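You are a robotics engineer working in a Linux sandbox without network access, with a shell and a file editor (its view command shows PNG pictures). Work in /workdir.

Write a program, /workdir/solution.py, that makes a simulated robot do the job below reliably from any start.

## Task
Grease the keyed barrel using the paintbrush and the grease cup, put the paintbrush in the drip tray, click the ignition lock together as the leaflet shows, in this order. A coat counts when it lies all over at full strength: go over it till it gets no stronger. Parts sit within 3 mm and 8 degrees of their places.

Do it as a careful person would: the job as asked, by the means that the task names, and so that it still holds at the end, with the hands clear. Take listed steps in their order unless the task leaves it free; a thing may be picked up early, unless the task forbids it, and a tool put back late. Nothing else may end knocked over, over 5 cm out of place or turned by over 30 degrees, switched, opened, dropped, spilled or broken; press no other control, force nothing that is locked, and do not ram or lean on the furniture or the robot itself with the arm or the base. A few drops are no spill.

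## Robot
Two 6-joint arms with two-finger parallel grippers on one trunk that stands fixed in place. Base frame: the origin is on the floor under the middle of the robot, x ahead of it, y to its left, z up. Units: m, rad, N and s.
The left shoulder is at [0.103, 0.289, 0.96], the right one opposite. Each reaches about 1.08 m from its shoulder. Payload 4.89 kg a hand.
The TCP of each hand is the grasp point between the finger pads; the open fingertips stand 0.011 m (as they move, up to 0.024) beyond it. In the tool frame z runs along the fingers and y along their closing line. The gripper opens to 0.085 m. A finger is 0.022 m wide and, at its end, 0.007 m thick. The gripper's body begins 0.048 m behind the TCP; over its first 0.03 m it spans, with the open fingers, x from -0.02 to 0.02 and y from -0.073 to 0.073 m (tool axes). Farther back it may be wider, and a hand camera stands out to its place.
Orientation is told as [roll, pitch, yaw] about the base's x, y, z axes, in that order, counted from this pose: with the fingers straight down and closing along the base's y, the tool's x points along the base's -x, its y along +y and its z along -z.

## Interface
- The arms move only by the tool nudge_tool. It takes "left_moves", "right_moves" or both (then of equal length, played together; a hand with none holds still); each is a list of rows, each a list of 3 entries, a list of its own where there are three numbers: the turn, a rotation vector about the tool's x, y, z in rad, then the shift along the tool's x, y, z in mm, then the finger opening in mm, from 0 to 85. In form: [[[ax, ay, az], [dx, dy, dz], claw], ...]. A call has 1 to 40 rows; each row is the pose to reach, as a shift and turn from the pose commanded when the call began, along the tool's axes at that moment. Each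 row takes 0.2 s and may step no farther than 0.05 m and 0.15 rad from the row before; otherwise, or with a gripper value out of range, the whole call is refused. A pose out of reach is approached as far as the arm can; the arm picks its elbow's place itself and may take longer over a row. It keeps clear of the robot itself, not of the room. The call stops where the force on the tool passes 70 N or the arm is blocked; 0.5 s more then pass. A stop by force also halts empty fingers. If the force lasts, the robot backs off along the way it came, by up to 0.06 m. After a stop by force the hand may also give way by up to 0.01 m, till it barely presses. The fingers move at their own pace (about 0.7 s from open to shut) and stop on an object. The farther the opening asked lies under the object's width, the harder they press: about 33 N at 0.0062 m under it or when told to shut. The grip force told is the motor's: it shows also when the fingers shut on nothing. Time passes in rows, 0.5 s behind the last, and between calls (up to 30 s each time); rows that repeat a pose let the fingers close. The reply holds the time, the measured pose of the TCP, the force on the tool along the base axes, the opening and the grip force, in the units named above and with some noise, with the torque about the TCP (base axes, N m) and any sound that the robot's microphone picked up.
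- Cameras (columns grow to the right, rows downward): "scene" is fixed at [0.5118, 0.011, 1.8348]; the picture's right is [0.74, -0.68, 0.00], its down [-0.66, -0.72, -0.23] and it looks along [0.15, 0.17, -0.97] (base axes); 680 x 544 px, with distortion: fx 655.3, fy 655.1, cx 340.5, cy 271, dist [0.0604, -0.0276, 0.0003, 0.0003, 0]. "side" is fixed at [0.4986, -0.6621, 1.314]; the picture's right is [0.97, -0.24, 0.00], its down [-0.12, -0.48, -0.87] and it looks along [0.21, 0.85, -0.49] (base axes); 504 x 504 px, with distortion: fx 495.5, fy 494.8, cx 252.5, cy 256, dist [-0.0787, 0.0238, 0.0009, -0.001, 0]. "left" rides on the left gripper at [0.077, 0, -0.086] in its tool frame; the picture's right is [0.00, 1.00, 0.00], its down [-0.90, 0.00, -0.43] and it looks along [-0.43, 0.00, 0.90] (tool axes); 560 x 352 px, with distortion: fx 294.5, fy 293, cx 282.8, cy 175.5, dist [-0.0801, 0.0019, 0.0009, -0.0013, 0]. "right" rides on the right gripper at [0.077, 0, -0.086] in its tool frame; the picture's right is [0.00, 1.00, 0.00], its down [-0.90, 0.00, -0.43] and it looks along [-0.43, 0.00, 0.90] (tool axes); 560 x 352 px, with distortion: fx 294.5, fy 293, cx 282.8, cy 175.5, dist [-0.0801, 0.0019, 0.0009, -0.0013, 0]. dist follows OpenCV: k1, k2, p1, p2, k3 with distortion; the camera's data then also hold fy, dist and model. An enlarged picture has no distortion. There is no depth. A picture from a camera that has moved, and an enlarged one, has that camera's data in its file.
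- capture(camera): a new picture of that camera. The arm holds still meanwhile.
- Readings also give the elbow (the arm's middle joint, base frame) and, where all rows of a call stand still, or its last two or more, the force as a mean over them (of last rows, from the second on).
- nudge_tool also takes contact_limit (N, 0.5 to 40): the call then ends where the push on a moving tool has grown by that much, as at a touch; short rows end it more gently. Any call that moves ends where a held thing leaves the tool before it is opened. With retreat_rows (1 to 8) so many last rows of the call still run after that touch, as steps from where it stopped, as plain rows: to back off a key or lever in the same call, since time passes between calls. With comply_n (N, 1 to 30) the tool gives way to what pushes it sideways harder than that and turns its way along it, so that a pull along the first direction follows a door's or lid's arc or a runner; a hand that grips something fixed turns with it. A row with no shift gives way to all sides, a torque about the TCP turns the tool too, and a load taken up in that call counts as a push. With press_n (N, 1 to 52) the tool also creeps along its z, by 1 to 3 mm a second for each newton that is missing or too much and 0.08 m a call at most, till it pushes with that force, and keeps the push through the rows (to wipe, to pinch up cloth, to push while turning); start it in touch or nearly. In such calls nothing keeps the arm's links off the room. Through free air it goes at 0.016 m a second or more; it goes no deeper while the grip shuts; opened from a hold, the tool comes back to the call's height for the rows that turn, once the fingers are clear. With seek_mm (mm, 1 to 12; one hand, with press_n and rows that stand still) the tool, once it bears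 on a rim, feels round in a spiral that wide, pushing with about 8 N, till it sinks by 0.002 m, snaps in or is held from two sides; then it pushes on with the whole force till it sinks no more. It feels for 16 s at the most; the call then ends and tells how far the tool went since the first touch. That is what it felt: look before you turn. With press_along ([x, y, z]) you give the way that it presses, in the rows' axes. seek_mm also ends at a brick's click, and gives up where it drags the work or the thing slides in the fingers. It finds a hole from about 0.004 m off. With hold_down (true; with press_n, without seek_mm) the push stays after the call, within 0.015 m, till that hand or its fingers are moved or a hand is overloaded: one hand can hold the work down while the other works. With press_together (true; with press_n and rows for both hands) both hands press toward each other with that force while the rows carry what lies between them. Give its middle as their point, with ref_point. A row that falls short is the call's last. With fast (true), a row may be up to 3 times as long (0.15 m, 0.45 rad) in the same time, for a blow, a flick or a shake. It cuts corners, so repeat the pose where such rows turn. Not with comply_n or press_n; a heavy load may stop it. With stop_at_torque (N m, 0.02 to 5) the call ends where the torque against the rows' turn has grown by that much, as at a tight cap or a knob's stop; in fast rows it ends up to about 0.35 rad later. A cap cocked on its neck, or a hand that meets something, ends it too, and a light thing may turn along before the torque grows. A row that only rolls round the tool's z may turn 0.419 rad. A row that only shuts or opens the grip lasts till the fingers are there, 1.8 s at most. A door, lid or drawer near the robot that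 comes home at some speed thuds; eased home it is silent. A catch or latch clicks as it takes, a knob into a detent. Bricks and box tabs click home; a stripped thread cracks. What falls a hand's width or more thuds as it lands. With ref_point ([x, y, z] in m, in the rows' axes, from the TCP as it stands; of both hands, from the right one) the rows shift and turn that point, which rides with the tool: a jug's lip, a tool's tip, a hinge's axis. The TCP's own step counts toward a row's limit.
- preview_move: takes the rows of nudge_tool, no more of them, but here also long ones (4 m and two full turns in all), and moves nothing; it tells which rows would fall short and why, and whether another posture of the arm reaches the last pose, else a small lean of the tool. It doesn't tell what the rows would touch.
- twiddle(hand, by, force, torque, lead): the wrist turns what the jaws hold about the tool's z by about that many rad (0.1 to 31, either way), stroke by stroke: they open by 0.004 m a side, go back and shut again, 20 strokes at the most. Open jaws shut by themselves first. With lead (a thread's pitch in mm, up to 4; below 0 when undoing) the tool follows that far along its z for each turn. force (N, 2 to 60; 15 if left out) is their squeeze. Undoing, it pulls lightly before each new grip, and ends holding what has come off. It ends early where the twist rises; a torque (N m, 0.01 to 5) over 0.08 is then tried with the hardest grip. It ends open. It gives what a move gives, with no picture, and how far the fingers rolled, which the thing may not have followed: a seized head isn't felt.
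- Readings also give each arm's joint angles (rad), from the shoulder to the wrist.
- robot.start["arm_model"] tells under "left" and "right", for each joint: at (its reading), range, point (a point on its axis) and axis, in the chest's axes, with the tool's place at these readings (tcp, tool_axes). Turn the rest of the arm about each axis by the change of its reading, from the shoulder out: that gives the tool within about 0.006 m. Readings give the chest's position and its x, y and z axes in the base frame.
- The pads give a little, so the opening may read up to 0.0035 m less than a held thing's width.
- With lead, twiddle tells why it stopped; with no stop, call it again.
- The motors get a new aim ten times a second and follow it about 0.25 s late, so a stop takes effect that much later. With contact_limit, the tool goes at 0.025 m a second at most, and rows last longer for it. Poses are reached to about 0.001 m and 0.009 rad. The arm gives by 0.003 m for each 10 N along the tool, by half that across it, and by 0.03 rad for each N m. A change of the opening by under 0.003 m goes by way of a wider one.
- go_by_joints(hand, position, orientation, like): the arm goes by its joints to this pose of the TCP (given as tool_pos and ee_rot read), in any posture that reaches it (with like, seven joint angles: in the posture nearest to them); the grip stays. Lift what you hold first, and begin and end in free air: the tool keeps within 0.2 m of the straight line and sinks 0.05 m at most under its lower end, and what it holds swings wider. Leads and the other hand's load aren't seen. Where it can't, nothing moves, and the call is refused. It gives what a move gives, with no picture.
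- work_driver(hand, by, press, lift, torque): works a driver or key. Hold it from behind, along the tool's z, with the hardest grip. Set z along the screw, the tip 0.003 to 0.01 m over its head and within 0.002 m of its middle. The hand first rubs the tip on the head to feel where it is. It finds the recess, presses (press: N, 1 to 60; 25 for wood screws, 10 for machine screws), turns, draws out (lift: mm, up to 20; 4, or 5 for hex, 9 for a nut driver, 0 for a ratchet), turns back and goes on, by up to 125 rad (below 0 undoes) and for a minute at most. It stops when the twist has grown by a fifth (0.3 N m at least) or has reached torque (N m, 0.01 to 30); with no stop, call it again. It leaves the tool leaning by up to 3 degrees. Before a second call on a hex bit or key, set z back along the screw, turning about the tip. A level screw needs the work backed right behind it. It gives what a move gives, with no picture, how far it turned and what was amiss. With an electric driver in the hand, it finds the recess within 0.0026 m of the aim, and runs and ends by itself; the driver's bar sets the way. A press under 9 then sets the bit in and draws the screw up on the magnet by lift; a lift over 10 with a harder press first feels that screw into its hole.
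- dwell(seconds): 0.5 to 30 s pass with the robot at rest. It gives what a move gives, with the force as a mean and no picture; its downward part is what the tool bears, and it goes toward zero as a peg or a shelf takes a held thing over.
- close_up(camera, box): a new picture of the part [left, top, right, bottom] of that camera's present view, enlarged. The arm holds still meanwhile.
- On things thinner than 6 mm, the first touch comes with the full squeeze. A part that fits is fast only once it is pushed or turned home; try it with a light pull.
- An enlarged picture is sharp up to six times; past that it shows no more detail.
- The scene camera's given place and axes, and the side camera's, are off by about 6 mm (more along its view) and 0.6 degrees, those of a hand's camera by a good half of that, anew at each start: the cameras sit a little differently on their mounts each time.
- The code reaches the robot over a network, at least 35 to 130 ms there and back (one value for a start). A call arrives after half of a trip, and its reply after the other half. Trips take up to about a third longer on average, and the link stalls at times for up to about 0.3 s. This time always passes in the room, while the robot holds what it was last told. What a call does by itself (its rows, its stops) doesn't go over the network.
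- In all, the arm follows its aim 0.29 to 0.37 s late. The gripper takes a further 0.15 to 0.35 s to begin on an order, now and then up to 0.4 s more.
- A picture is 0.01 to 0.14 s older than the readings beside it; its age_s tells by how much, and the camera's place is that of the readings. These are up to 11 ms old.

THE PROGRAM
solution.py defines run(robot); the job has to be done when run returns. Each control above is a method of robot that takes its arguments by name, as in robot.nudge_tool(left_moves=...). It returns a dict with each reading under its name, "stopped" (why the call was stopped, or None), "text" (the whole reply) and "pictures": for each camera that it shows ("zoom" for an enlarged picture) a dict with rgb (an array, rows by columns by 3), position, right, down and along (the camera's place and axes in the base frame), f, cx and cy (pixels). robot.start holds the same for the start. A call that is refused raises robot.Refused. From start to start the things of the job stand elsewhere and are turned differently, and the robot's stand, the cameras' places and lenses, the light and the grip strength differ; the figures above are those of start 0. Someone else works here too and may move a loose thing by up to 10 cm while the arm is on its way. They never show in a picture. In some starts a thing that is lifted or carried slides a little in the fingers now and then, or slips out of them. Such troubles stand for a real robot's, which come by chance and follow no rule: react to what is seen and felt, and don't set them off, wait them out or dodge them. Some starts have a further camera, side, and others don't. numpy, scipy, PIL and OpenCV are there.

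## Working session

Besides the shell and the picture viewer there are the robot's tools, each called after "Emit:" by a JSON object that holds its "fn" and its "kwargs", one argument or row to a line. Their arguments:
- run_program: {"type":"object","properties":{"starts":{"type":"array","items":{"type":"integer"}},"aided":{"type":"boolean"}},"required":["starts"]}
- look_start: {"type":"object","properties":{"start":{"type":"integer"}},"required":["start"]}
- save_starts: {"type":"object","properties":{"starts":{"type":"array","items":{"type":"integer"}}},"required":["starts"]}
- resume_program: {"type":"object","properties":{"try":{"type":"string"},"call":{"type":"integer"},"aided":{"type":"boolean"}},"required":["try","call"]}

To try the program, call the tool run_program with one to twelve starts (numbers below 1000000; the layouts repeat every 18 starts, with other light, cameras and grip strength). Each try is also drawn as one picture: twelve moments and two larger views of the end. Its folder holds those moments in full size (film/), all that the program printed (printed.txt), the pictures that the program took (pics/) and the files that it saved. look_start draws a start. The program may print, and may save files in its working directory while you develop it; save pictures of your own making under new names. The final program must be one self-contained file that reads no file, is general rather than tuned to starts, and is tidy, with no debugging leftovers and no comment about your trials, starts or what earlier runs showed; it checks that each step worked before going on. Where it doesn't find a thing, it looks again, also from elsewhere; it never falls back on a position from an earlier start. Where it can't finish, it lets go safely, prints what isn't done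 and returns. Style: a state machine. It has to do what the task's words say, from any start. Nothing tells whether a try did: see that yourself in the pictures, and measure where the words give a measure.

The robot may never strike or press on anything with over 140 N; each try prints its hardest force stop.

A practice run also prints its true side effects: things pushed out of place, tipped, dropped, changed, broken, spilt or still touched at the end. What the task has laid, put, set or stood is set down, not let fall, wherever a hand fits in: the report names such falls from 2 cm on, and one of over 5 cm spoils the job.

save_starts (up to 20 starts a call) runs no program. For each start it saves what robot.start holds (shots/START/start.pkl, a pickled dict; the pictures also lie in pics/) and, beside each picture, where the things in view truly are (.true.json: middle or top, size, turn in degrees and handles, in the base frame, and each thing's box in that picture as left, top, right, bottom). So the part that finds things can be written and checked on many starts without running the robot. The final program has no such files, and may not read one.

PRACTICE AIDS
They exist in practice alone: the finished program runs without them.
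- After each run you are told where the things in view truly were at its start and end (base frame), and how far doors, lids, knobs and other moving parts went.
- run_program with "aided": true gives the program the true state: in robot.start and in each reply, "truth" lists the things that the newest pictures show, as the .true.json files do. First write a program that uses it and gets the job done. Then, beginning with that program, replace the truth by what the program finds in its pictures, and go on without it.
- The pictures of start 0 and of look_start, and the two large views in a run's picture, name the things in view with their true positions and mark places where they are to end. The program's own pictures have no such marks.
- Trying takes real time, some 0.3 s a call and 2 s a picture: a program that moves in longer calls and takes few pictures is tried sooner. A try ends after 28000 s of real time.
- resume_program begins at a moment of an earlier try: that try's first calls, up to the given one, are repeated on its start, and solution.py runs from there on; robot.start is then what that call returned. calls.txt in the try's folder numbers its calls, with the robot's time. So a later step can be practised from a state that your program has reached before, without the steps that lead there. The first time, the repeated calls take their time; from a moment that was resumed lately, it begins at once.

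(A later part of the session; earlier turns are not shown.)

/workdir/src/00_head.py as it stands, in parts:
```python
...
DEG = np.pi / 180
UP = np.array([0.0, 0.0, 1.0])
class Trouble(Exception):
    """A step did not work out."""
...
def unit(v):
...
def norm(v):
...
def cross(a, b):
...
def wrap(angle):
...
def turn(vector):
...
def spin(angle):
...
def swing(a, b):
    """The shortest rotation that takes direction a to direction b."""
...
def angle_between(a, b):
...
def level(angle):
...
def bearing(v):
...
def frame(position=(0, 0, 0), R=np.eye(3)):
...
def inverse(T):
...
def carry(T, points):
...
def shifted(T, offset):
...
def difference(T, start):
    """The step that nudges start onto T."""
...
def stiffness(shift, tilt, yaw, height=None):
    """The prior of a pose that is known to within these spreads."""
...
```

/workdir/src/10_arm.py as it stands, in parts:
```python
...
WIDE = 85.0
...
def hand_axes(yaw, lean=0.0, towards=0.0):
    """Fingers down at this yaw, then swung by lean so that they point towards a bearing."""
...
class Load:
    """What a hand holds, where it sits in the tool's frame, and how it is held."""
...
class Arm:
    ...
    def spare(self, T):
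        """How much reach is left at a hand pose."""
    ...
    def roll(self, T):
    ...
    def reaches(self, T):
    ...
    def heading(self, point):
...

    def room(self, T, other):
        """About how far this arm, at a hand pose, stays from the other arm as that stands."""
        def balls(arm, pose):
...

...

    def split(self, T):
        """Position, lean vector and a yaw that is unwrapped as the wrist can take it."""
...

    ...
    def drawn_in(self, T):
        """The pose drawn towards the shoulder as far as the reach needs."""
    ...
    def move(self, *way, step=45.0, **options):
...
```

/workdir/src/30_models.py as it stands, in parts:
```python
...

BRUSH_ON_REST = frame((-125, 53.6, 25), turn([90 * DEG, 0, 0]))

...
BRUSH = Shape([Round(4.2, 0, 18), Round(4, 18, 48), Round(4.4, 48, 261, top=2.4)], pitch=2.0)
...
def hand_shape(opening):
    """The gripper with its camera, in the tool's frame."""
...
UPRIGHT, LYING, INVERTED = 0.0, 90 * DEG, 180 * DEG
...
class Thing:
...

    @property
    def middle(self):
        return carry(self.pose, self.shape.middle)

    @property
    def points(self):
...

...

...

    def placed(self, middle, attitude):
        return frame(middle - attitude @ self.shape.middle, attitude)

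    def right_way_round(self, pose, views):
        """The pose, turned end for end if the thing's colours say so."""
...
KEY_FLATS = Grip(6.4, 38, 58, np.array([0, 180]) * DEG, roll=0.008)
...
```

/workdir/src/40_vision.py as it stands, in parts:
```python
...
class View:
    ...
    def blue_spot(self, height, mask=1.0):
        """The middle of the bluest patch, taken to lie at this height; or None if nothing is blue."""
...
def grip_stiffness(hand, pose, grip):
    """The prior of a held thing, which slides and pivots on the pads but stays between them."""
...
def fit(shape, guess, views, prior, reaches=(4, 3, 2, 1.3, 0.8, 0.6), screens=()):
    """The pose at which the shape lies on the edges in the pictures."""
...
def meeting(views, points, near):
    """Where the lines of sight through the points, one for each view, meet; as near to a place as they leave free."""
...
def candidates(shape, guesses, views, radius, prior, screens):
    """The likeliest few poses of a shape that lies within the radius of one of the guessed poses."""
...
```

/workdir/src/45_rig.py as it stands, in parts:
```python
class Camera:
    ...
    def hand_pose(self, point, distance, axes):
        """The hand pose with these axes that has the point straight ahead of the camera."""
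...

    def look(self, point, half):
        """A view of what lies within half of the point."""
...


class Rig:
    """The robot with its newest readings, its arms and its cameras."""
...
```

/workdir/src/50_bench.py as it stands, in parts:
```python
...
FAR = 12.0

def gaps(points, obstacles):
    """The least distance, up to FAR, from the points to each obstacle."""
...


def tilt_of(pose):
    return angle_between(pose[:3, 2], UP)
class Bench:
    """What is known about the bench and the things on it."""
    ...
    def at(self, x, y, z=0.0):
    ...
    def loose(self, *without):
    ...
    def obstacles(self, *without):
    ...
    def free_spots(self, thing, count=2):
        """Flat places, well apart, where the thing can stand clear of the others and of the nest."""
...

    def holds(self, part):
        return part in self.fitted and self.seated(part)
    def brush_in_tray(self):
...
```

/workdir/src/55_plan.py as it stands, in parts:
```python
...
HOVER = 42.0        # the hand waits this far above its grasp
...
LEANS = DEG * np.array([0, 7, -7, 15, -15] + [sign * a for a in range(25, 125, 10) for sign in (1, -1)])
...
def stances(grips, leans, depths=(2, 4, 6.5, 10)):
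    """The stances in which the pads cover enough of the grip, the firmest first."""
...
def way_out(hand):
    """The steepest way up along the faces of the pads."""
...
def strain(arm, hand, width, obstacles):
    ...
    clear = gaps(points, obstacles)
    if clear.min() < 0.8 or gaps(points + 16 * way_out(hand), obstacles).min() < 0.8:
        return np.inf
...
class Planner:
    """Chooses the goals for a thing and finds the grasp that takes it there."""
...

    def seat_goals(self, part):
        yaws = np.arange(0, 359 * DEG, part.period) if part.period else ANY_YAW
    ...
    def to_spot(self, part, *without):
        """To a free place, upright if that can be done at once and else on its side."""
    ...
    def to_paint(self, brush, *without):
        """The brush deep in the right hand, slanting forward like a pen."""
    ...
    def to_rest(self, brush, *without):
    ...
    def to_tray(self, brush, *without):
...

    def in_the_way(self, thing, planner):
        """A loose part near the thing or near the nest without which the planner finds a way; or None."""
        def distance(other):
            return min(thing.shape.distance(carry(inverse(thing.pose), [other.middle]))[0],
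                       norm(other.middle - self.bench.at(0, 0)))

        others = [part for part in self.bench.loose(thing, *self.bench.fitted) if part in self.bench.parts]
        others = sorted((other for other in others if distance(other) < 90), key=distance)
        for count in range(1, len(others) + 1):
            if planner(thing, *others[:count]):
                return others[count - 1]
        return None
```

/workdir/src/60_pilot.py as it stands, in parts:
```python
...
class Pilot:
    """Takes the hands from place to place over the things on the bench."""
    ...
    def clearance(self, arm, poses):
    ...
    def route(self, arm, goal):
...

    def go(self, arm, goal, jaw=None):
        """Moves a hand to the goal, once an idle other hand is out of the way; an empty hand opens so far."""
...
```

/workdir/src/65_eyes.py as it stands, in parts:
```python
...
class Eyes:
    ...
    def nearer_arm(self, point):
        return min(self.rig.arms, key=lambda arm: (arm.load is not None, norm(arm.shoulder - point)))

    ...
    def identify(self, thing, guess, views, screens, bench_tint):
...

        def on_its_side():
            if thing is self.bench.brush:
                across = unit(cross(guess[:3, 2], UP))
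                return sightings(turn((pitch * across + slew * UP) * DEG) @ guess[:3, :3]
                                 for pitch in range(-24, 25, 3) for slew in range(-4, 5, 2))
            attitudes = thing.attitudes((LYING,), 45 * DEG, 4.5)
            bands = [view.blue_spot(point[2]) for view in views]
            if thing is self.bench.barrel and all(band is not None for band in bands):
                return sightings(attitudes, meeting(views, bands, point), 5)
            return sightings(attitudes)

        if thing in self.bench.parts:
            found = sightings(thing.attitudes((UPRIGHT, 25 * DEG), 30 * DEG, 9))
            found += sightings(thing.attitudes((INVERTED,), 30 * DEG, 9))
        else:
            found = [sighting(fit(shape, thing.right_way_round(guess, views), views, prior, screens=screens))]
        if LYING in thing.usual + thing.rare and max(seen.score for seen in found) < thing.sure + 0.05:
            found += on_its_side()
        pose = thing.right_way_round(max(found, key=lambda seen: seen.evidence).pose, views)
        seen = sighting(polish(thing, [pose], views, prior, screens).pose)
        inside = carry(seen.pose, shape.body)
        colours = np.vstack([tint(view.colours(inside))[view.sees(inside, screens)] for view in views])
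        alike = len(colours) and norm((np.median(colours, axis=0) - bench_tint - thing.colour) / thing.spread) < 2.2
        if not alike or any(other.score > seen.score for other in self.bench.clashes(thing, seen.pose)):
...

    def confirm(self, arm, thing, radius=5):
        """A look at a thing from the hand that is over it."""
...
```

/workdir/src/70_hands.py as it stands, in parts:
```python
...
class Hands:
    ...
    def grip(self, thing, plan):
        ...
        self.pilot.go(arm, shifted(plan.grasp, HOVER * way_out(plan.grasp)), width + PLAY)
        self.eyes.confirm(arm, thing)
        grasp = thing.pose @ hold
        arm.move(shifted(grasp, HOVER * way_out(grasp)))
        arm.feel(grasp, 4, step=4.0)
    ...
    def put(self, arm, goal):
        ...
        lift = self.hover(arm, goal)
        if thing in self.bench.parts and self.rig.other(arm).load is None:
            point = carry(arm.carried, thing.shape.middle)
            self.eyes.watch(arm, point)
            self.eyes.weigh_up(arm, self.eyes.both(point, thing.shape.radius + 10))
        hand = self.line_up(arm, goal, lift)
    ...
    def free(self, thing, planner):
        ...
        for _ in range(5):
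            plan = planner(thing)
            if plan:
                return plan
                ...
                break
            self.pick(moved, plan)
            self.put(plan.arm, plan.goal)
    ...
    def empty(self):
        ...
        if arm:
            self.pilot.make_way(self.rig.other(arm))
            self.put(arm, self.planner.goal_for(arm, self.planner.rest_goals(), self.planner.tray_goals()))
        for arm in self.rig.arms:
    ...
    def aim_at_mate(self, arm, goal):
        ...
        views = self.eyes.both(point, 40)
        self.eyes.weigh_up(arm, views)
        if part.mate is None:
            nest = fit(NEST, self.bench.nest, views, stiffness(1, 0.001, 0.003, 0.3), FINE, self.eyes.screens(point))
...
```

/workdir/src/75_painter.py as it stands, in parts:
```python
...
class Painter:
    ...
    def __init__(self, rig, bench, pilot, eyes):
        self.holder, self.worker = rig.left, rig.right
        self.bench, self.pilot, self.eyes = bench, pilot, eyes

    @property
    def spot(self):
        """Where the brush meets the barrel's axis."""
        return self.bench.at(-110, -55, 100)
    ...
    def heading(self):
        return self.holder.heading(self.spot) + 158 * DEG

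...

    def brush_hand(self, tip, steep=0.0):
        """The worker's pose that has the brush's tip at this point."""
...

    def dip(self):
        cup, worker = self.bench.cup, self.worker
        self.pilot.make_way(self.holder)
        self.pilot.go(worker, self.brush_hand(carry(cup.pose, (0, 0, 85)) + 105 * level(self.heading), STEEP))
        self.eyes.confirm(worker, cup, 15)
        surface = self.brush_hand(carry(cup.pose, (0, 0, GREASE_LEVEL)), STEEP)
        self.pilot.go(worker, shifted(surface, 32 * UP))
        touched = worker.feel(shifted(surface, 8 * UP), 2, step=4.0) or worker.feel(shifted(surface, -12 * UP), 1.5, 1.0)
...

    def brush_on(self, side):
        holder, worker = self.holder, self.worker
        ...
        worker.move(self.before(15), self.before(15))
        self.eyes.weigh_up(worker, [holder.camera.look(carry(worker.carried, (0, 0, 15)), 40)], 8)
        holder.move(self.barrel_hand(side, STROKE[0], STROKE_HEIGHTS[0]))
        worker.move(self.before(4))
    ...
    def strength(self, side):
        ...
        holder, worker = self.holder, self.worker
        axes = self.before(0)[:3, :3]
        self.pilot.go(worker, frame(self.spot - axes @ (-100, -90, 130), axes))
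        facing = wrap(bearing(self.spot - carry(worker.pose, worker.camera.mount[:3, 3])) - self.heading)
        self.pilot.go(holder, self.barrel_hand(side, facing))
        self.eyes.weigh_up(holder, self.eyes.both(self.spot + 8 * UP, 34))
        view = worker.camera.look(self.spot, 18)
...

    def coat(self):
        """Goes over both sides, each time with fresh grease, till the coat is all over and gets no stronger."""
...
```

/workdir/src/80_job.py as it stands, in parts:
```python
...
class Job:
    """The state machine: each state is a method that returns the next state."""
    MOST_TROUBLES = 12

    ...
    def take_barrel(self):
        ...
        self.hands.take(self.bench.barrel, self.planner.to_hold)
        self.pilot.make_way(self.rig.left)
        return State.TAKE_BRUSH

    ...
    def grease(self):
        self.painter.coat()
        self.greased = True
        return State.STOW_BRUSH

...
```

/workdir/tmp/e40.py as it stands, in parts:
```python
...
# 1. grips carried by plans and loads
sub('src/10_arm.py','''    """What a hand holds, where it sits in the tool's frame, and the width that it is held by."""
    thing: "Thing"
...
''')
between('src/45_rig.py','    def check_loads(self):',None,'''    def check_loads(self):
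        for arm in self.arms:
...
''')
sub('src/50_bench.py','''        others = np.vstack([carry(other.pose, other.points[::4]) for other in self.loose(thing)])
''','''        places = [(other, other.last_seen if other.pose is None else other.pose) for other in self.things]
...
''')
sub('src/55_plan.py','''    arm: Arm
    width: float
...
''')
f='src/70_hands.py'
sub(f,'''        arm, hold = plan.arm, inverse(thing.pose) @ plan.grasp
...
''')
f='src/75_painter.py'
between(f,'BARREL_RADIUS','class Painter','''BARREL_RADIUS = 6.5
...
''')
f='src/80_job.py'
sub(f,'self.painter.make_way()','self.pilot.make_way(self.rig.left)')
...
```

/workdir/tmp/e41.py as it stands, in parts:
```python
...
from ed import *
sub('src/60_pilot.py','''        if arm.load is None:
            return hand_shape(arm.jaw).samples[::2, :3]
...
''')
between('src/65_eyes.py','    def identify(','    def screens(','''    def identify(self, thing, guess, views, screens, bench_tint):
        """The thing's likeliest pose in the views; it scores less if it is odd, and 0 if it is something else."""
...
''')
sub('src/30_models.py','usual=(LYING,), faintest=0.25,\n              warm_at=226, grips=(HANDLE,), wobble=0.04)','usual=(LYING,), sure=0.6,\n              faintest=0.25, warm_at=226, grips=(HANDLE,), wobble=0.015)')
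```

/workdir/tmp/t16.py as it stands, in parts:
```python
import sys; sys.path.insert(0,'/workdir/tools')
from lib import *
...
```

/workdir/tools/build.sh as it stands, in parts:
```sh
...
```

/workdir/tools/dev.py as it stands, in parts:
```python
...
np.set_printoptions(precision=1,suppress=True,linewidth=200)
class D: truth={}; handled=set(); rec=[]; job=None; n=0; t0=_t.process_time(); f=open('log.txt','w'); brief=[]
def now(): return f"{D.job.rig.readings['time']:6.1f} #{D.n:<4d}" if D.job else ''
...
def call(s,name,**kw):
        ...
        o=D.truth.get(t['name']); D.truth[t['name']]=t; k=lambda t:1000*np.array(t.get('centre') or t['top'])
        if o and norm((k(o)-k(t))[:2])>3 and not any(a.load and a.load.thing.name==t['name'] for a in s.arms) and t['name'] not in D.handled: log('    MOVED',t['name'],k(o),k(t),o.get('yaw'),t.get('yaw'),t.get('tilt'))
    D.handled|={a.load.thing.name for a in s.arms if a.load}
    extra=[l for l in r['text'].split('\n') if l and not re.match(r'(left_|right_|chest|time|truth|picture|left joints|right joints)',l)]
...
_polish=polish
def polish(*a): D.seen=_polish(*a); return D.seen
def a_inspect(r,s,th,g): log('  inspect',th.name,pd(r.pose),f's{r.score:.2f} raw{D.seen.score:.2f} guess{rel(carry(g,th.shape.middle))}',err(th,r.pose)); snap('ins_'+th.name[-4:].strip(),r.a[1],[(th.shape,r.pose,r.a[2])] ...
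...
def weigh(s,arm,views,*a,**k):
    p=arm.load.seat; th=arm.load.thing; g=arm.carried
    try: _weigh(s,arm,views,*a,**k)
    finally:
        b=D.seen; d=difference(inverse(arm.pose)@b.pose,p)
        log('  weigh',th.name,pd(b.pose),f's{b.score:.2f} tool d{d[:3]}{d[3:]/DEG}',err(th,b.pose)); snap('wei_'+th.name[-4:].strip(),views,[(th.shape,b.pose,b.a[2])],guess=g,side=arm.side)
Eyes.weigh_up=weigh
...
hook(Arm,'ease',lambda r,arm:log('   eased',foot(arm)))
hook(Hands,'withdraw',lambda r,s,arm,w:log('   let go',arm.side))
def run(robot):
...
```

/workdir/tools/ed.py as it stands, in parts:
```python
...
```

View /workdir/tmp/m.png

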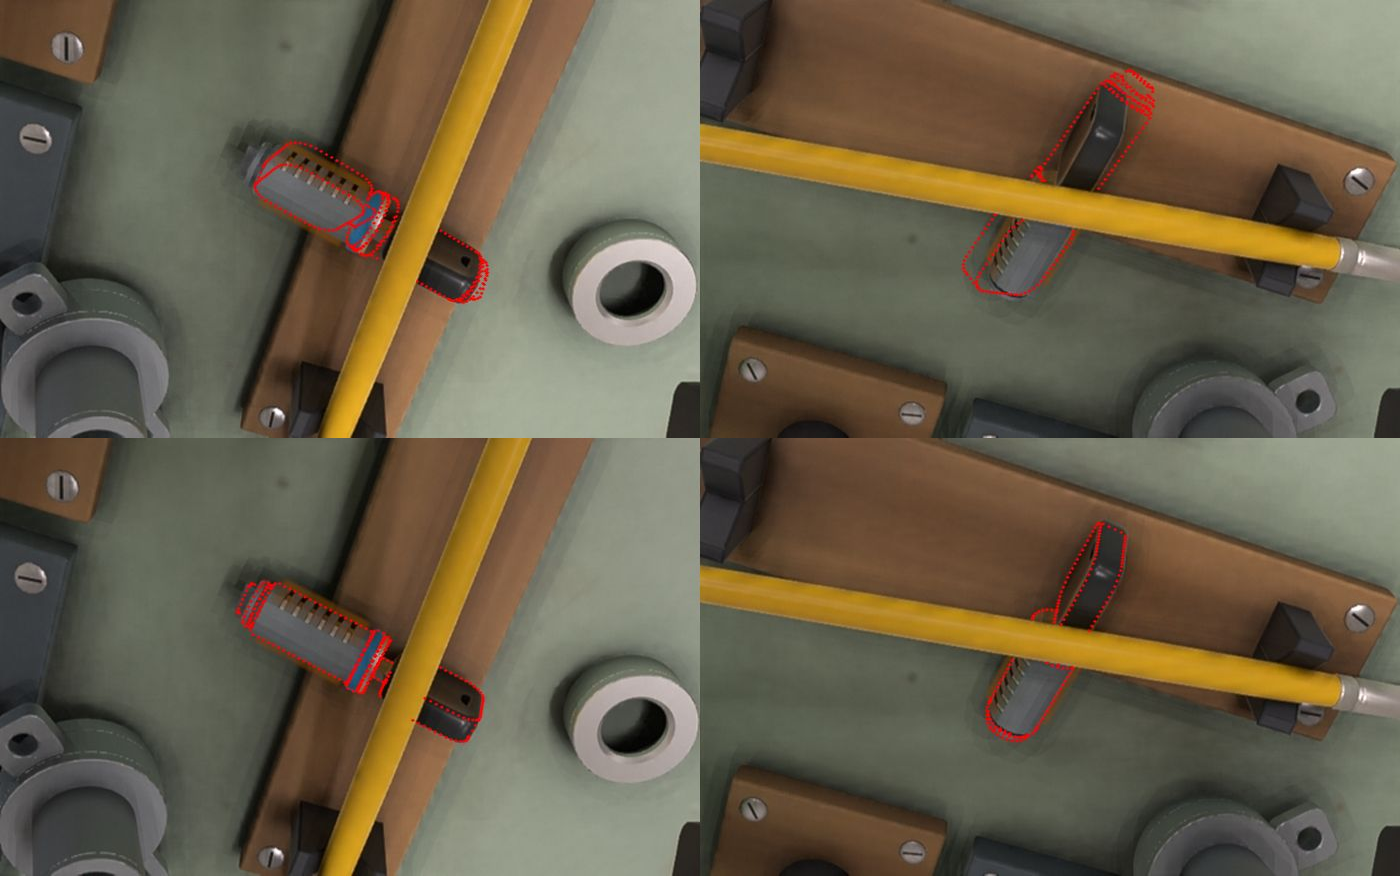

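```bash
cd /workdir; cat > tmp/e42.py <<'EOF'
import sys; sys.path.insert(0,'/workdir/tools')
from ed import *
# room includes loads
between('src/10_arm.py','    def room(self','    def split(self','''    def balls(self, T):
        """Middles and radii of balls that cover the hand, its load, the wrist and the forearm at a hand pose."""
        joints = self.joints(T)
        forearm = joints[2] + np.outer((90, 180), unit(self.shoulder + 300 * UP - joints[2]))
        middles = [carry(T, [(0, 0, -5), (0, 0, -65), (80, 0, -100), (0, 0, -150)]), joints, forearm]
        radii = [40, 72, 30, 48, 55, 55, 60, 60, 60]
        if self.load:
            middles.append(carry(T @ self.load.seat, np.outer(np.linspace(0, self.load.thing.shape.high[2], 6), UP)))
            radii += [10] * 6
        return np.vstack(middles), np.array(radii)

    def room(self, T, other):
        """About how far this arm, at a hand pose, stays from the other arm as that stands."""
        (own, own_radii), (others, other_radii) = self.balls(T), other.balls(other.aim)
        return float((np.linalg.norm(own[:, None] - others, axis=2) - own_radii[:, None] - other_radii).min())

''')
sub('src/30_models.py','BRUSH_ON_REST = frame((-125, 53.6, 25)','BRUSH_ON_REST = frame((-125, 42, 25)')
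sub('src/30_models.py','''    def placed(self, middle, attitude):''','''    def variants(self, pose):
        """The turns that are near that of a pose, with either end first."""
        step, across = 6 / self.shape.radius, unit(cross(pose[:3, 2], UP))
        pitches = step * np.arange(-int(0.45 / step), int(0.45 / step) + 1)
        yaws = np.arange(0, max(self.period - DEG, DEG), 30 * DEG)
        for pitch, slew, end, yaw in itertools.product(pitches, (-step, 0, step), (0, np.pi), yaws):
            yield turn(pitch * across + slew * UP) @ pose[:3, :3] @ turn([end, 0, 0]) @ spin(yaw)

    def placed(self, middle, attitude):''')
sub('src/45_rig.py','''    def look(self, point, half):''','''    def faces(self, point):
        """Whether the point is close in front of the camera."""
        local = carry(inverse(self.carrier @ self.mount), point)
        return norm(local) < 450 and angle_between(local, UP) < 36 * DEG

    def look(self, point, half):''')
sub('src/50_bench.py','''    def holds(self, part):''','''    def under_brush(self, part):
        if self.brush.pose is None or part is self.brush:
            return False
        risen = np.vstack([carry(part.pose, part.points) + height * UP for height in range(8, 50, 8)])
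        return gaps(risen, [(BRUSH, self.brush.pose)]).min() < 0

    def holds(self, part):''')
f='src/55_plan.py'
sub(f,'''    if clear.min() < 0.8 or gaps(points + 16 * way_out(hand), obstacles).min() < 0.8:''','''    if clear.min() < 0.8 or any(gaps(points + up * way_out(hand), obstacles).min() < 0.8 for up in (14, 28, HOVER)):''')
sub(f,'self.rig.arms','self.idle',0)
sub(f,'''    def seat_goals(self, part):''','''    @property
    def idle(self):
        return [arm for arm in self.rig.arms if arm.load is None]

    def seat_goals(self, part):''')
between(f,'    def in_the_way(',None,'''    def in_the_way(self, thing, planner):
        """A loose thing near this one or near the nest without which the planner finds a way; or None."""
        def distance(other):
            near = gaps(carry(other.pose, other.points), [(thing.shape, thing.pose)], 90)[0]
            return min(near, norm(other.middle - self.bench.at(0, 0)))

        others = [other for other in self.bench.loose(thing, *self.bench.fitted) if other.grips]
        others = sorted((other for other in others if distance(other) < 80), key=distance)
        for count in range(1, len(others) + 1):
            if planner(thing, *others[:count]):
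                return others[count - 1]
        return None

    def clearing(self, thing, planner):
        """What to move first, and how, where the planner cannot take a thing as it lies."""
        brush = self.bench.brush
        moved = brush if self.bench.under_brush(thing) else self.in_the_way(thing, planner) or thing
        if moved is not brush:
            return moved, self.to_spot(moved)
        return brush, self.to_rest(brush) if thing is brush or self.bench.brush_in_tray() else self.to_tray(brush)

''')
between('src/50_bench.py','def gaps(','def tilt_of','''def gaps(points, obstacles, far=FAR):
    """The least distance, up to far, from the points to each obstacle."""
    found, columns = [], np.vstack([np.transpose(points), np.ones(len(points))])
    for shape, pose in obstacles:
        local = inverse(pose)[:3] @ columns
        near = local[:, (np.abs(local - shape.middle[:, None]) < (shape.high - shape.middle + far)[:, None]).all(axis=0)]
        found.append(min(far, shape.distance(near.T).min()) if near.size else far)
    return np.array(found or [far])


''')
between('src/60_pilot.py','    def go(self',None,'''    def spread(self, arm, jaw):
        """Has an empty hand open so far on its next move, and lifts it first if it has no room for that."""
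        cramped = gaps(carry(arm.aim, hand_shape(jaw).samples[:, :3]), self.bench.obstacles()).min() < 6
        if cramped and jaw > arm.jaw:
            arm.move(arm.drawn_in(shifted(arm.aim, 45 * UP)))
        arm.jaw = jaw

    def go(self, arm, goal, jaw=None):
        """Moves a hand to the goal, once the other one is out of the way."""
        if jaw is not None and arm.load is None:
            self.spread(arm, jaw)
        way, other = self.route(arm, goal), self.rig.other(arm)
        if min(arm.room(pose, other) for pose in way) < (0 if other.load else 25):
            self.make_way(other)
        arm.move(*way, step=49.0)

    def make_way(self, arm):
        """Takes an empty hand to its rest, and a loaded one low over the bench to its own side."""
        if arm.load:
            here, there = carry(arm.carried, arm.load.thing.shape.middle), self.bench.at(-110, 260 * arm.outward, 110)
            swung = spin(arm.heading(there) - arm.heading(here))
            goal = frame(there + swung @ (arm.aim[:3, 3] - here), swung @ arm.aim[:3, :3])
        else:
            self.spread(arm, WIDE)
            goal = arm.rest
        if norm(arm.aim[:3, 3] - goal[:3, 3]) > 10:
            arm.move(*self.route(arm, goal), step=49.0)

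''')
f='src/65_eyes.py'
between(f,'        def on_its_side():','        inside = carry(seen.pose','''        def on_its_side():
            attitudes, bands = thing.attitudes((LYING,), 45 * DEG, 4.5), [view.blue_spot(point[2]) for view in views]
            if thing is self.bench.barrel and all(band is not None for band in bands):
                return sightings(attitudes, meeting(views, bands, point), 5)
            return sightings(attitudes)

        def likeliest():
            return thing.right_way_round(max(found, key=lambda seen: seen.evidence).pose, views)

        def in_doubt():
            return max(seen.score for seen in found) < thing.sure + 0.05

        if thing in self.bench.parts:
            found = sightings(thing.attitudes((UPRIGHT, 25 * DEG), 30 * DEG, 9))
            found += sightings(thing.attitudes((INVERTED,), 30 * DEG, 9))
            found += on_its_side() if in_doubt() else []
        else:
            found = [sighting(fit(shape, thing.right_way_round(guess, views), views, prior, screens=screens))]
        if thing.grips and in_doubt():
            pose = likeliest()
            found += sightings(thing.variants(pose), carry(pose, shape.middle))
        seen = sighting(polish(thing, [likeliest()], views, prior, screens).pose)
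''')
between(f,'    def confirm(',None,'''    def confirm(self, arm, thing, radius=5, least=0.3):
        """A look at a thing from the hand that is over it."""
        view = arm.camera.look(thing.middle, thing.shape.radius + radius)
        self.refine(thing, [view], stiffness(2, 0.01, 0.05, 0.3), radius, least)

    def watch(self, arm, point):
        """Brings the other hand's camera, if it is idle and has room, to where it sees the point from the side."""
        helper = self.rig.other(arm)
        for distance, side in itertools.product((270, 320, 380), (75, 60, 90, 45, 105, 30, 15)):
            towards = -side * DEG * helper.outward
            hand = helper.camera.hand_pose(point, distance, hand_axes(towards, 35 * DEG, towards))
            free = helper.load is None and helper.reaches(hand) and helper.room(hand, arm) > 25
            if free and self.pilot.clearance(helper, [hand]) > 8:
                self.pilot.go(helper, hand, WIDE)
                return

    def views(self, point, half):
        """Close views of the point from the hands that face it."""
        return [arm.camera.look(point, half) for arm in self.rig.arms if arm.camera.faces(point)]

    def weigh_up(self, arm, views, radius=5):
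        """Measures how the load sits in the hand, even if it has slid and swung; tells whether it was seen."""
        thing, guess, hand = arm.load.thing, arm.carried, arm.pose
        screens = self.screens(carry(guess, thing.shape.middle), thing)

        def seen_near(guesses, reach):
            prior = grip_stiffness(hand, guess, arm.load.grip)
            return polish(thing, [guess, *candidates(thing.shape, guesses, views, reach, prior, screens)],
                          views, prior, screens)

        if not views:
            return False
        seen = seen_near([guess], radius)
        if seen.score < 0.45:
            pads = hand @ frame(15 * UP)
            swung = [pads @ frame(R=turn([0, angle * DEG, 0])) @ inverse(pads) @ guess for angle in range(-72, 73, 4)]
            seen = max(seen, seen_near(swung, 20), key=lambda sighting: sighting.evidence)
        if seen.score > 0.3:
            arm.load.seat = inverse(hand) @ seen.pose
        return seen.score > 0.3

    def measure(self, arm, views, radius=5):
        if not self.weigh_up(arm, views, radius):
            raise Trouble(f"the {arm.load.thing.name} is not seen in the {arm.side} hand")

''')
f='src/70_hands.py'
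sub(f,'self.eyes.both(','self.eyes.views(',0)
sub(f,'''        self.eyes.confirm(arm, thing)
        grasp = thing.pose @ hold
''','''        self.eyes.confirm(arm, thing, 0.3 * thing.shape.radius, 0.75 * thing.sure)
        grasp = thing.pose @ hold
        if norm(grasp[:3, 3] - plan.grasp[:3, 3]) > 9:
            raise Trouble(f"the {thing.name} has moved")
''')
sub(f,"if thing in self.bench.parts and self.rig.other(arm).load is None:","if thing in self.bench.parts:")
between(f,'            plan = planner(thing)\n','            self.pick(moved','''            plan = None if self.bench.under_brush(thing) else planner(thing)
            if plan:
                return plan
            moved, plan = self.planner.clearing(thing, planner)
            if plan is None:
                break
''')
sub(f,'''            self.pilot.make_way(self.rig.other(arm))
''','')
sub(f,'''        self.eyes.weigh_up(arm, views)
''','''        self.eyes.measure(arm, views)
''')
sub(f,"self.eyes.weigh_up(arm, self.eyes.views(carry(arm.carried, part.shape.middle), 40))","self.eyes.measure(arm, self.eyes.views(carry(arm.carried, part.shape.middle), 40))")
f='src/75_painter.py'
between(f,'        self.bench, self.pilot, self.eyes = bench, pilot, eyes','    @property\n    def heading','''        self.bench, self.pilot, self.eyes = bench, pilot, eyes
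        self.spot = None        # where the brush meets the barrel's axis
        self.rounds = []        # the strength of the coat after each round

''')
sub(f,'''    def dip(self):''','''    def lookout(self):
        """The worker's pose from which its camera sees the barrel past the brush."""
        axes = self.before(0)[:3, :3]
        return frame(self.spot - axes @ (-100, -90, 130), axes)

    def choose_spot(self):
        """Low over free ground, where both hands can reach and have room."""
        grounds = self.bench.free_spots(self.bench.barrel, 8) + [self.bench.at(-80, 20)]
        for self.spot in (ground + height * UP for height in (62, 100) for ground in grounds):
            stands = [(self.holder, self.barrel_hand(side, roll, max(STROKE_HEIGHTS)))
                      for side in (1, -1) for roll in STROKE]
            stands += [(self.worker, pose) for pose in (self.before(0), self.before(60), self.lookout())]
            if all(arm.reaches(pose) and self.pilot.clearance(arm, [pose]) > 8 for arm, pose in stands):
                return
        raise Trouble("there is no room to grease the barrel")

    def dip(self):''')
sub(f,'''        self.pilot.make_way(self.holder)
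''','',2)
sub(f,'''        axes = self.before(0)[:3, :3]
        self.pilot.go(worker, frame(self.spot - axes @ (-100, -90, 130), axes))
''','''        self.pilot.go(worker, self.lookout())
''')
sub(f,'self.eyes.weigh_up(holder, self.eyes.both(self.spot + 8 * UP, 34))','self.check_hold(self.eyes.views(self.spot + 8 * UP, 36))')
sub(f,'''        self.eyes.weigh_up(worker, [holder.camera.look(carry(worker.carried, (0, 0, 15)), 40)], 8)
''','''        views = self.eyes.views(self.spot - 20 * level(self.heading), 45)
        self.eyes.measure(worker, views, 8)
        self.check_hold(views)
''')
sub(f,'''    def brush_on(self, side):''','''    def check_hold(self, views):
        self.eyes.measure(self.holder, views)
        if angle_between(self.holder.load.seat[:3, 2], -UP) > 10 * DEG:
            raise Trouble("the barrel has swung in the fingers")

    def brush_on(self, side):''')
between(f,'    def coat(self):',None,'''    def finished(self):
        """Whether the coat is all over and the last round has made it no stronger; a long job ends on its mean."""
        if len(self.rounds) < 2:
            return False
        before, after = np.sort(self.rounds[-2:], axis=1)
        if len(self.rounds) < 6:
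            return after.min() > COATED and np.max(after - before) < NO_STRONGER
        return np.median(after[0]) > COATED and np.mean(after - before) < NO_STRONGER / 3

    def coat(self):
        """One round: fresh grease, both rows of wafers, and a look at each."""
        sides = (1, -1)[::(-1) ** len(self.rounds)]
        self.choose_spot()
        self.pilot.go(self.holder, self.barrel_hand(sides[0]))
        self.dip()
        for side in sides:
            self.brush_on(side)
        self.rounds.append([self.strength(side) for side in sides[::-1]])
        if len(self.rounds) > 8:
            raise Trouble("the coat does not come to full strength")


''')
f='src/80_job.py'
sub(f,'''        self.pilot.make_way(self.rig.left)
''','')
sub(f,'''        self.greased = True
        return State.STOW_BRUSH''','''        self.greased = self.painter.finished()
        return State.STOW_BRUSH if self.greased else State.GREASE''')
sub(f,'MOST_TROUBLES = 12','MOST_TROUBLES = 25')
f='tools/dev.py'
sub(f," and t['name'] not in D.handled:"," and D.n-D.handled.get(t['name'],-99)>8:")
sub(f,"handled=set()","handled={}")
sub(f,"D.handled|={a.load.thing.name for a in s.arms if a.load}","D.handled.update({a.load.thing.name:D.n for a in s.arms if a.load})")
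sub(f,"    try: _weigh(s,arm,views,*a,**k)\n","    if not views: log('  weigh: no views'); return False\n    try: return _weigh(s,arm,views,*a,**k)\n")
sub(f,"b=D.seen; d=difference(inverse(arm.pose)@b.pose,p)","b=min(D.seens,key=lambda x:np.abs(x.pose-arm.carried).sum()); d=difference(inverse(arm.pose)@b.pose,p)")
sub(f,"def polish(*a): D.seen=_polish(*a); return D.seen","def polish(*a): D.seen=_polish(*a); D.seens=(getattr(D,'seens',[])+[D.seen])[-2:]; return D.seen")
sub(f,"f's{b.score:.2f} tool","f's{b.score:.2f} v{len(views)} tool")
sub(f,"lambda r,s,arm,w:log('   let go',arm.side))","None,lambda s,arm,w:log('   let go',arm.side,f'w={arm.opening:.1f}'))\nhook(Painter,'choose_spot',lambda r,s:log('  spot',rel(s.spot)))\nhook(Pilot,'make_way',None,lambda s,arm:log('   make way',arm.side) if arm.load else None)")
EOF
python3 tmp/e42.py && tools/build.sh; cat > tmp/t40.py <<'EOF'
import sys; sys.path.insert(0,'/workdir/tools')
from lib import *
class Rb:
    def __init__(s,st): s.start=st
for i in map(int,sys.argv[1:]):
    d=pickle.load(open(f'data/d{i}.pkl','rb')); rig=Rig(Rb(d['start'])); b=Bench(); b.nest=frame(true_nest(d)); P=Planner(rig,b); pi=Pilot(rig,b); pa=Painter(rig,b,pi,None)
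    for th,p in zip(b.things,pickle.load(open(f'data/scan{i}.pkl','rb'))): th.pose=p
    for th,p in zip(b.parts,pickle.load(open(f'data/close{i}.pkl','rb'))): th.pose=shifted(p,UP*.4)
    b.brush.pose=b.nest@BRUSH_ON_REST; b.barrel.pose=None
    q=P.to_paint(b.brush); R,L=rig.right,rig.left
    R.load=Load(b.brush,inverse(q.grasp)@b.brush.pose,q.grip); b.brush.pose=None
    L.load=Load(b.barrel,inverse(stances([KEY_FLATS],LEANS[:1])[0].pose),KEY_FLATS)
    t0=time.time(); pa.choose_spot(); out=[]
    cam=carry(pa.lookout(),R.camera.mount[:3,3]); facing=wrap(bearing(pa.spot-cam)-pa.heading)
    for side in (1,-1):
        L.aim=pa.barrel_hand(side); out+=[R.room(p,L) for p in (pa.before(60),pa.before(0),pa.lookout(),q.grasp,pa.brush_hand(carry(b.cup.pose,(0,0,60)),STEEP))]
        L.aim=pa.barrel_hand(side,facing); out+=[R.room(pa.lookout(),L),L.roll(L.aim)/DEG]
    off=lambda T,p:angle_between(carry(inverse(T@R.camera.mount),p),UP)/DEG
    print(i,(pa.spot-b.nest[:3,3]).round(),'free',(b.free_spots(b.barrel)[0]-b.nest[:3,3]).round(),np.round(out).astype(int),f'facing {facing/DEG:.0f} spare {R.spare(pa.before(60)):.0f} {R.spare(pa.lookout()):.0f} off {off(pa.lookout(),pa.spot+8*UP):.0f} {off(pa.before(15),pa.spot-20*level(pa.heading)):.0f} {time.time()-t0:.1f}s',flush=True)
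EOF
export OMP_NUM_THREADS=1; (python3 tmp/t40.py 0 1 2 3 4 5 6 7 8 > tmp/o1.txt 2>&1 &  python3 tmp/t40.py 9 10 11 12 13 14 15 16 17 > tmp/o2.txt 2>&1; wait); cat tmp/o1.txt tmp/o2.txt
```

```text
0 [-155.   55.   62.] free [-125.  115.    0.] [  34  -11   40   18   59   40 -154   34  -11   40   18   59   40   26] facing -19 spare 46 121 off 24 21 0.8s
Traceback (most recent call last):
  File "/workdir/tmp/t40.py", line 13, in <module>
    t0=time.time(); pa.choose_spot(); out=[]
                    ~~~~~~~~~~~~~~^^
  File "/workdir/src/75_painter.py", line 53, in choose_spot
    raise Trouble("there is no room to grease the barrel")
lib.Trouble: there is no room to grease the barrel
9 [-125.   70.   62.] free [-35. 115.   8.] [  34  -11   40   14   59   40 -153   34  -11   40   14   59   40   27] facing -19 spare 26 99 off 24 21 1.5s
Traceback (most recent call last):
  File "/workdir/tmp/t40.py", line 13, in <module>
    t0=time.time(); pa.choose_spot(); out=[]
                    ~~~~~~~~~~~~~~^^
  File "/workdir/src/75_painter.py", line 53, in choose_spot
    raise Trouble("there is no room to grease the barrel")
lib.Trouble: there is no room to grease the barrel
```

```bash
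cd /workdir; sed -i 's/158 \* DEG/52 * DEG/; s/(-100, -90, 130)/(-100, 90, 130)/' src/75_painter.py
export OMP_NUM_THREADS=1; (python3 tmp/t40.py 0 1 2 3 4 5 6 7 8 > tmp/o1.txt 2>&1 &  python3 tmp/t40.py 9 10 11 12 13 14 15 16 17 > tmp/o2.txt 2>&1; wait); cat tmp/o1.txt tmp/o2.txt
```

```text
0 [-125.  115.   62.] free [-125.  115.    0.] [ 34 -11  40  55 143  40 138  34 -11  40  55 174  40 -42] facing 19 spare 243 257 off 24 21 0.8s
1 [-125.  115.   62.] free [-125.  115.    0.] [ 34 -11  40  55 149  40 138  34 -11  40  55 175  40 -42] facing 19 spare 281 293 off 24 21 1.1s
2 [-125.  115.   62.] free [-125.  115.    0.] [ 34 -11  34  55 127  34 139  34 -11  34  55 164  34 -41] facing 19 spare 162 191 off 24 22 0.6s
3 [-35. 130.  70.] free [-35. 130.   8.] [ 34 -11  34 108 128  34 139  34 -11  34 108 140  34 -41] facing 19 spare 257 209 off 24 22 0.7s
4 [-35. 115.  70.] free [-35. 115.   8.] [ 34 -11  40  93 106  40 139  34 -11  40  93 128  40 -41] facing 19 spare 242 262 off 23 21 0.6s
5 [ 25. 205.  70.] free [ 25. 205.   8.] [ 34 -11  40 189 169  40 138  34 -11  40 189 192  40 -42] facing 19 spare 249 218 off 24 21 0.8s
6 [-125.  265.   62.] free [-125.  265.    0.] [ 34 -11  40 186 231  40 139  34 -11  40 186 254  40 -41] facing 19 spare 209 175 off 24 21 1.6s
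7 [-20. 115.  70.] free [-20. 115.   8.] [ 34 -11  40  99 101  40 139  34 -11  40  99 123  40 -41] facing 19 spare 285 287 off 24 21 1.2s
8 [-20. 160.  70.] free [-20. 160.   8.] [ 34 -11  40 135 129  40 138  34 -11  40 135 149  40 -42] facing 19 spare 210 218 off 24 21 0.6s
9 [-35. 115.  70.] free [-35. 115.   8.] [ 34 -11  40  93 112  40 139  34 -11  40  93 129  40 -41] facing 19 spare 283 288 off 23 21 1.1s
10 [-35. 145.  70.] free [-35. 145.   8.] [ 34 -11  40 117 137  40 138  34 -11  40 117 157  40 -42] facing 19 spare 223 189 off 24 21 1.0s
11 [ -5. 130.  70.] free [ -5. 130.   8.] [ 34 -11  40 118 107  40 138  34 -11  40 118 122  40 -42] facing 19 spare 290 263 off 24 21 1.3s
12 [-35. 145.  70.] free [-35. 145.   8.] [ 34 -11  40 117 131  40 139  34 -11  40 117 151  40 -41] facing 19 spare 194 159 off 24 21 0.7s
13 [-125.  145.   62.] free [-125.  145.    0.] [ 34 -11  34  85 145  34 139  34 -11  34  85 181  34 -41] facing 19 spare 181 211 off 24 22 0.7s
14 [-35. 295.  62.] free [-35. 295.   0.] [ 34 -11  37 225 249  37 139  34 -11  37 225 270  37 -41] facing 19 spare 127 78 off 24 22 0.9s
15 [-155.   55.   62.] free [-155.   55.    0.] [ 34 -11  40  18  98  40 139  34 -11  40  18 128  40 -41] facing 19 spare 151 145 off 24 21 0.7s
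16 [-35. 160.  70.] free [-35. 160.   8.] [ 34 -11  40 127 136  40 139  34 -11  40 127 155  40 -41] facing 19 spare 270 293 off 24 21 1.1s
17 [-35. 115.  70.] free [-35. 115.   8.] [ 34 -11  40  93 114  40 139  34 -11  40  93 130  40 -41] facing 19 spare 250 220 off 24 21 0.4s
```

```bash
cd /workdir; cat > tmp/e43.py <<'EOF'
import sys; sys.path.insert(0,'/workdir/tools')
from ed import *
f='src/75_painter.py'
between(f,'    def brush_hand(','    def lookout(','''    def brush_hand(self, tip, heading, steep=0.0):
        """The worker's pose that has the brush's tip at this point."""
        seat, axes = self.worker.load.seat, hand_axes(heading)
        axes = swing(axes @ seat[:3, 2], math.sin(steep) * UP - math.cos(steep) * level(heading)) @ axes
        return frame(tip - axes @ seat[:3, 3], axes)

    def before(self, gap):
        return self.brush_hand(self.spot - (BARREL_RADIUS + gap) * level(self.heading), self.heading)

''')
between(f,'        self.pilot.go(worker, self.brush_hand(carry(cup.pose, (0, 0, 85))','        self.pilot.go(worker, shifted(surface','''        heading = worker.heading(cup.middle) + 120 * DEG
        self.pilot.go(worker, self.brush_hand(carry(cup.pose, (0, 0, 85)) + 105 * level(heading), heading, STEEP))
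        self.eyes.confirm(worker, cup, 15)
        surface = self.brush_hand(carry(cup.pose, (0, 0, GREASE_LEVEL)), heading, STEEP)
''')
f='tmp/t40.py'
sub(f,"pa.brush_hand(carry(b.cup.pose,(0,0,60)),STEEP))]","dip,look)]")
sub(f,"    for side in (1,-1):","    h=R.heading(b.cup.middle)+120*DEG; dip=pa.brush_hand(carry(b.cup.pose,(0,0,30)),h,STEEP); look=pa.brush_hand(carry(b.cup.pose,(0,0,85))+105*level(h),h,STEEP)\n    R.aim=dip; L.aim=pa.barrel_hand(1); way=pi.route(R,pa.before(60)); print('   dip',round(R.spare(dip)),round(R.spare(look)),round(R.roll(dip)/DEG),round(R.roll(look)/DEG),len(way),round(min(R.room(p,L) for p in way)),round(pi.clearance(R,way)),end=' ')\n    for side in (1,-1):")
EOF
python3 tmp/e43.py; export OMP_NUM_THREADS=1; (python3 tmp/t40.py 0 1 2 3 8 > tmp/o1.txt 2>&1 &  python3 tmp/t40.py 10 12 13 14 15 > tmp/o2.txt 2>&1; wait); cat tmp/o1.txt tmp/o2.txt
```

```text
   dip 194 196 116 105 23 20 12 0 [-125.  115.   62.] free [-125.  115.    0.] [ 34 -11  40  55  79  31  40 138  34 -11  40  55 102  31  40 -42] facing 19 spare 243 257 off 24 21 1.6s
   dip 151 157 117 107 23 20 12 1 [-125.  115.   62.] free [-125.  115.    0.] [ 34 -11  40  55  85  34  40 138  34 -11  40  55 109  34  40 -42] facing 19 spare 281 293 off 24 21 1.7s
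   dip 186 188 116 106 24 15 12 2 [-125.  115.   62.] free [-125.  115.    0.] [ 34 -11  34  55  61 -23  34 139  34 -11  34  55  65 -23  34 -41] facing 19 spare 162 191 off 24 22 1.4s
   dip 148 154 117 107 23 23 12 3 [-35. 130.  70.] free [-35. 130.   8.] [ 34 -11  34 108 121  48  34 139  34 -11  34 108 122  48  34 -41] facing 19 spare 257 209 off 24 22 1.0s
   dip 240 256 112 98 24 23 12 8 [-20. 160.  70.] free [-20. 160.   8.] [ 34 -11  40 135 144  86  40 138  34 -11  40 135 147  86  40 -42] facing 19 spare 210 218 off 24 21 1.3s
   dip 142 148 117 107 23 23 12 10 [-35. 145.  70.] free [-35. 145.   8.] [ 34 -11  40 117 127  59  40 138  34 -11  40 117 140  59  40 -42] facing 19 spare 223 189 off 24 21 1.5s
   dip 128 136 117 108 23 23 12 12 [-35. 145.  70.] free [-35. 145.   8.] [ 34 -11  40 117 138  67  40 139  34 -11  40 117 140  67  40 -41] facing 19 spare 194 159 off 24 21 1.3s
   dip 202 202 116 106 23 18 12 13 [-125.  145.   62.] free [-125.  145.    0.] [ 34 -11  34  85  80  10  34 139  34 -11  34  85  92  10  34 -41] facing 19 spare 181 211 off 24 22 1.5s
   dip 135 142 117 108 22 20 12 14 [-35. 295.  62.] free [-35. 295.   0.] [ 34 -11  37 225 262 183  37 139  34 -11  37 225 262 183  37 -41] facing 19 spare 127 78 off 24 22 1.4s
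   dip 233 232 115 104 24 -10 12 15 [-155.   55.   62.] free [-155.   55.    0.] [ 34 -11  40  18  26 -42  40 139  34 -11  40  18  32 -42  40 -41] facing 19 spare 151 145 off 24 21 0.9s
```

```bash
cd /workdir; tools/build.sh tools/dev.py
```

```text
(no output)
```

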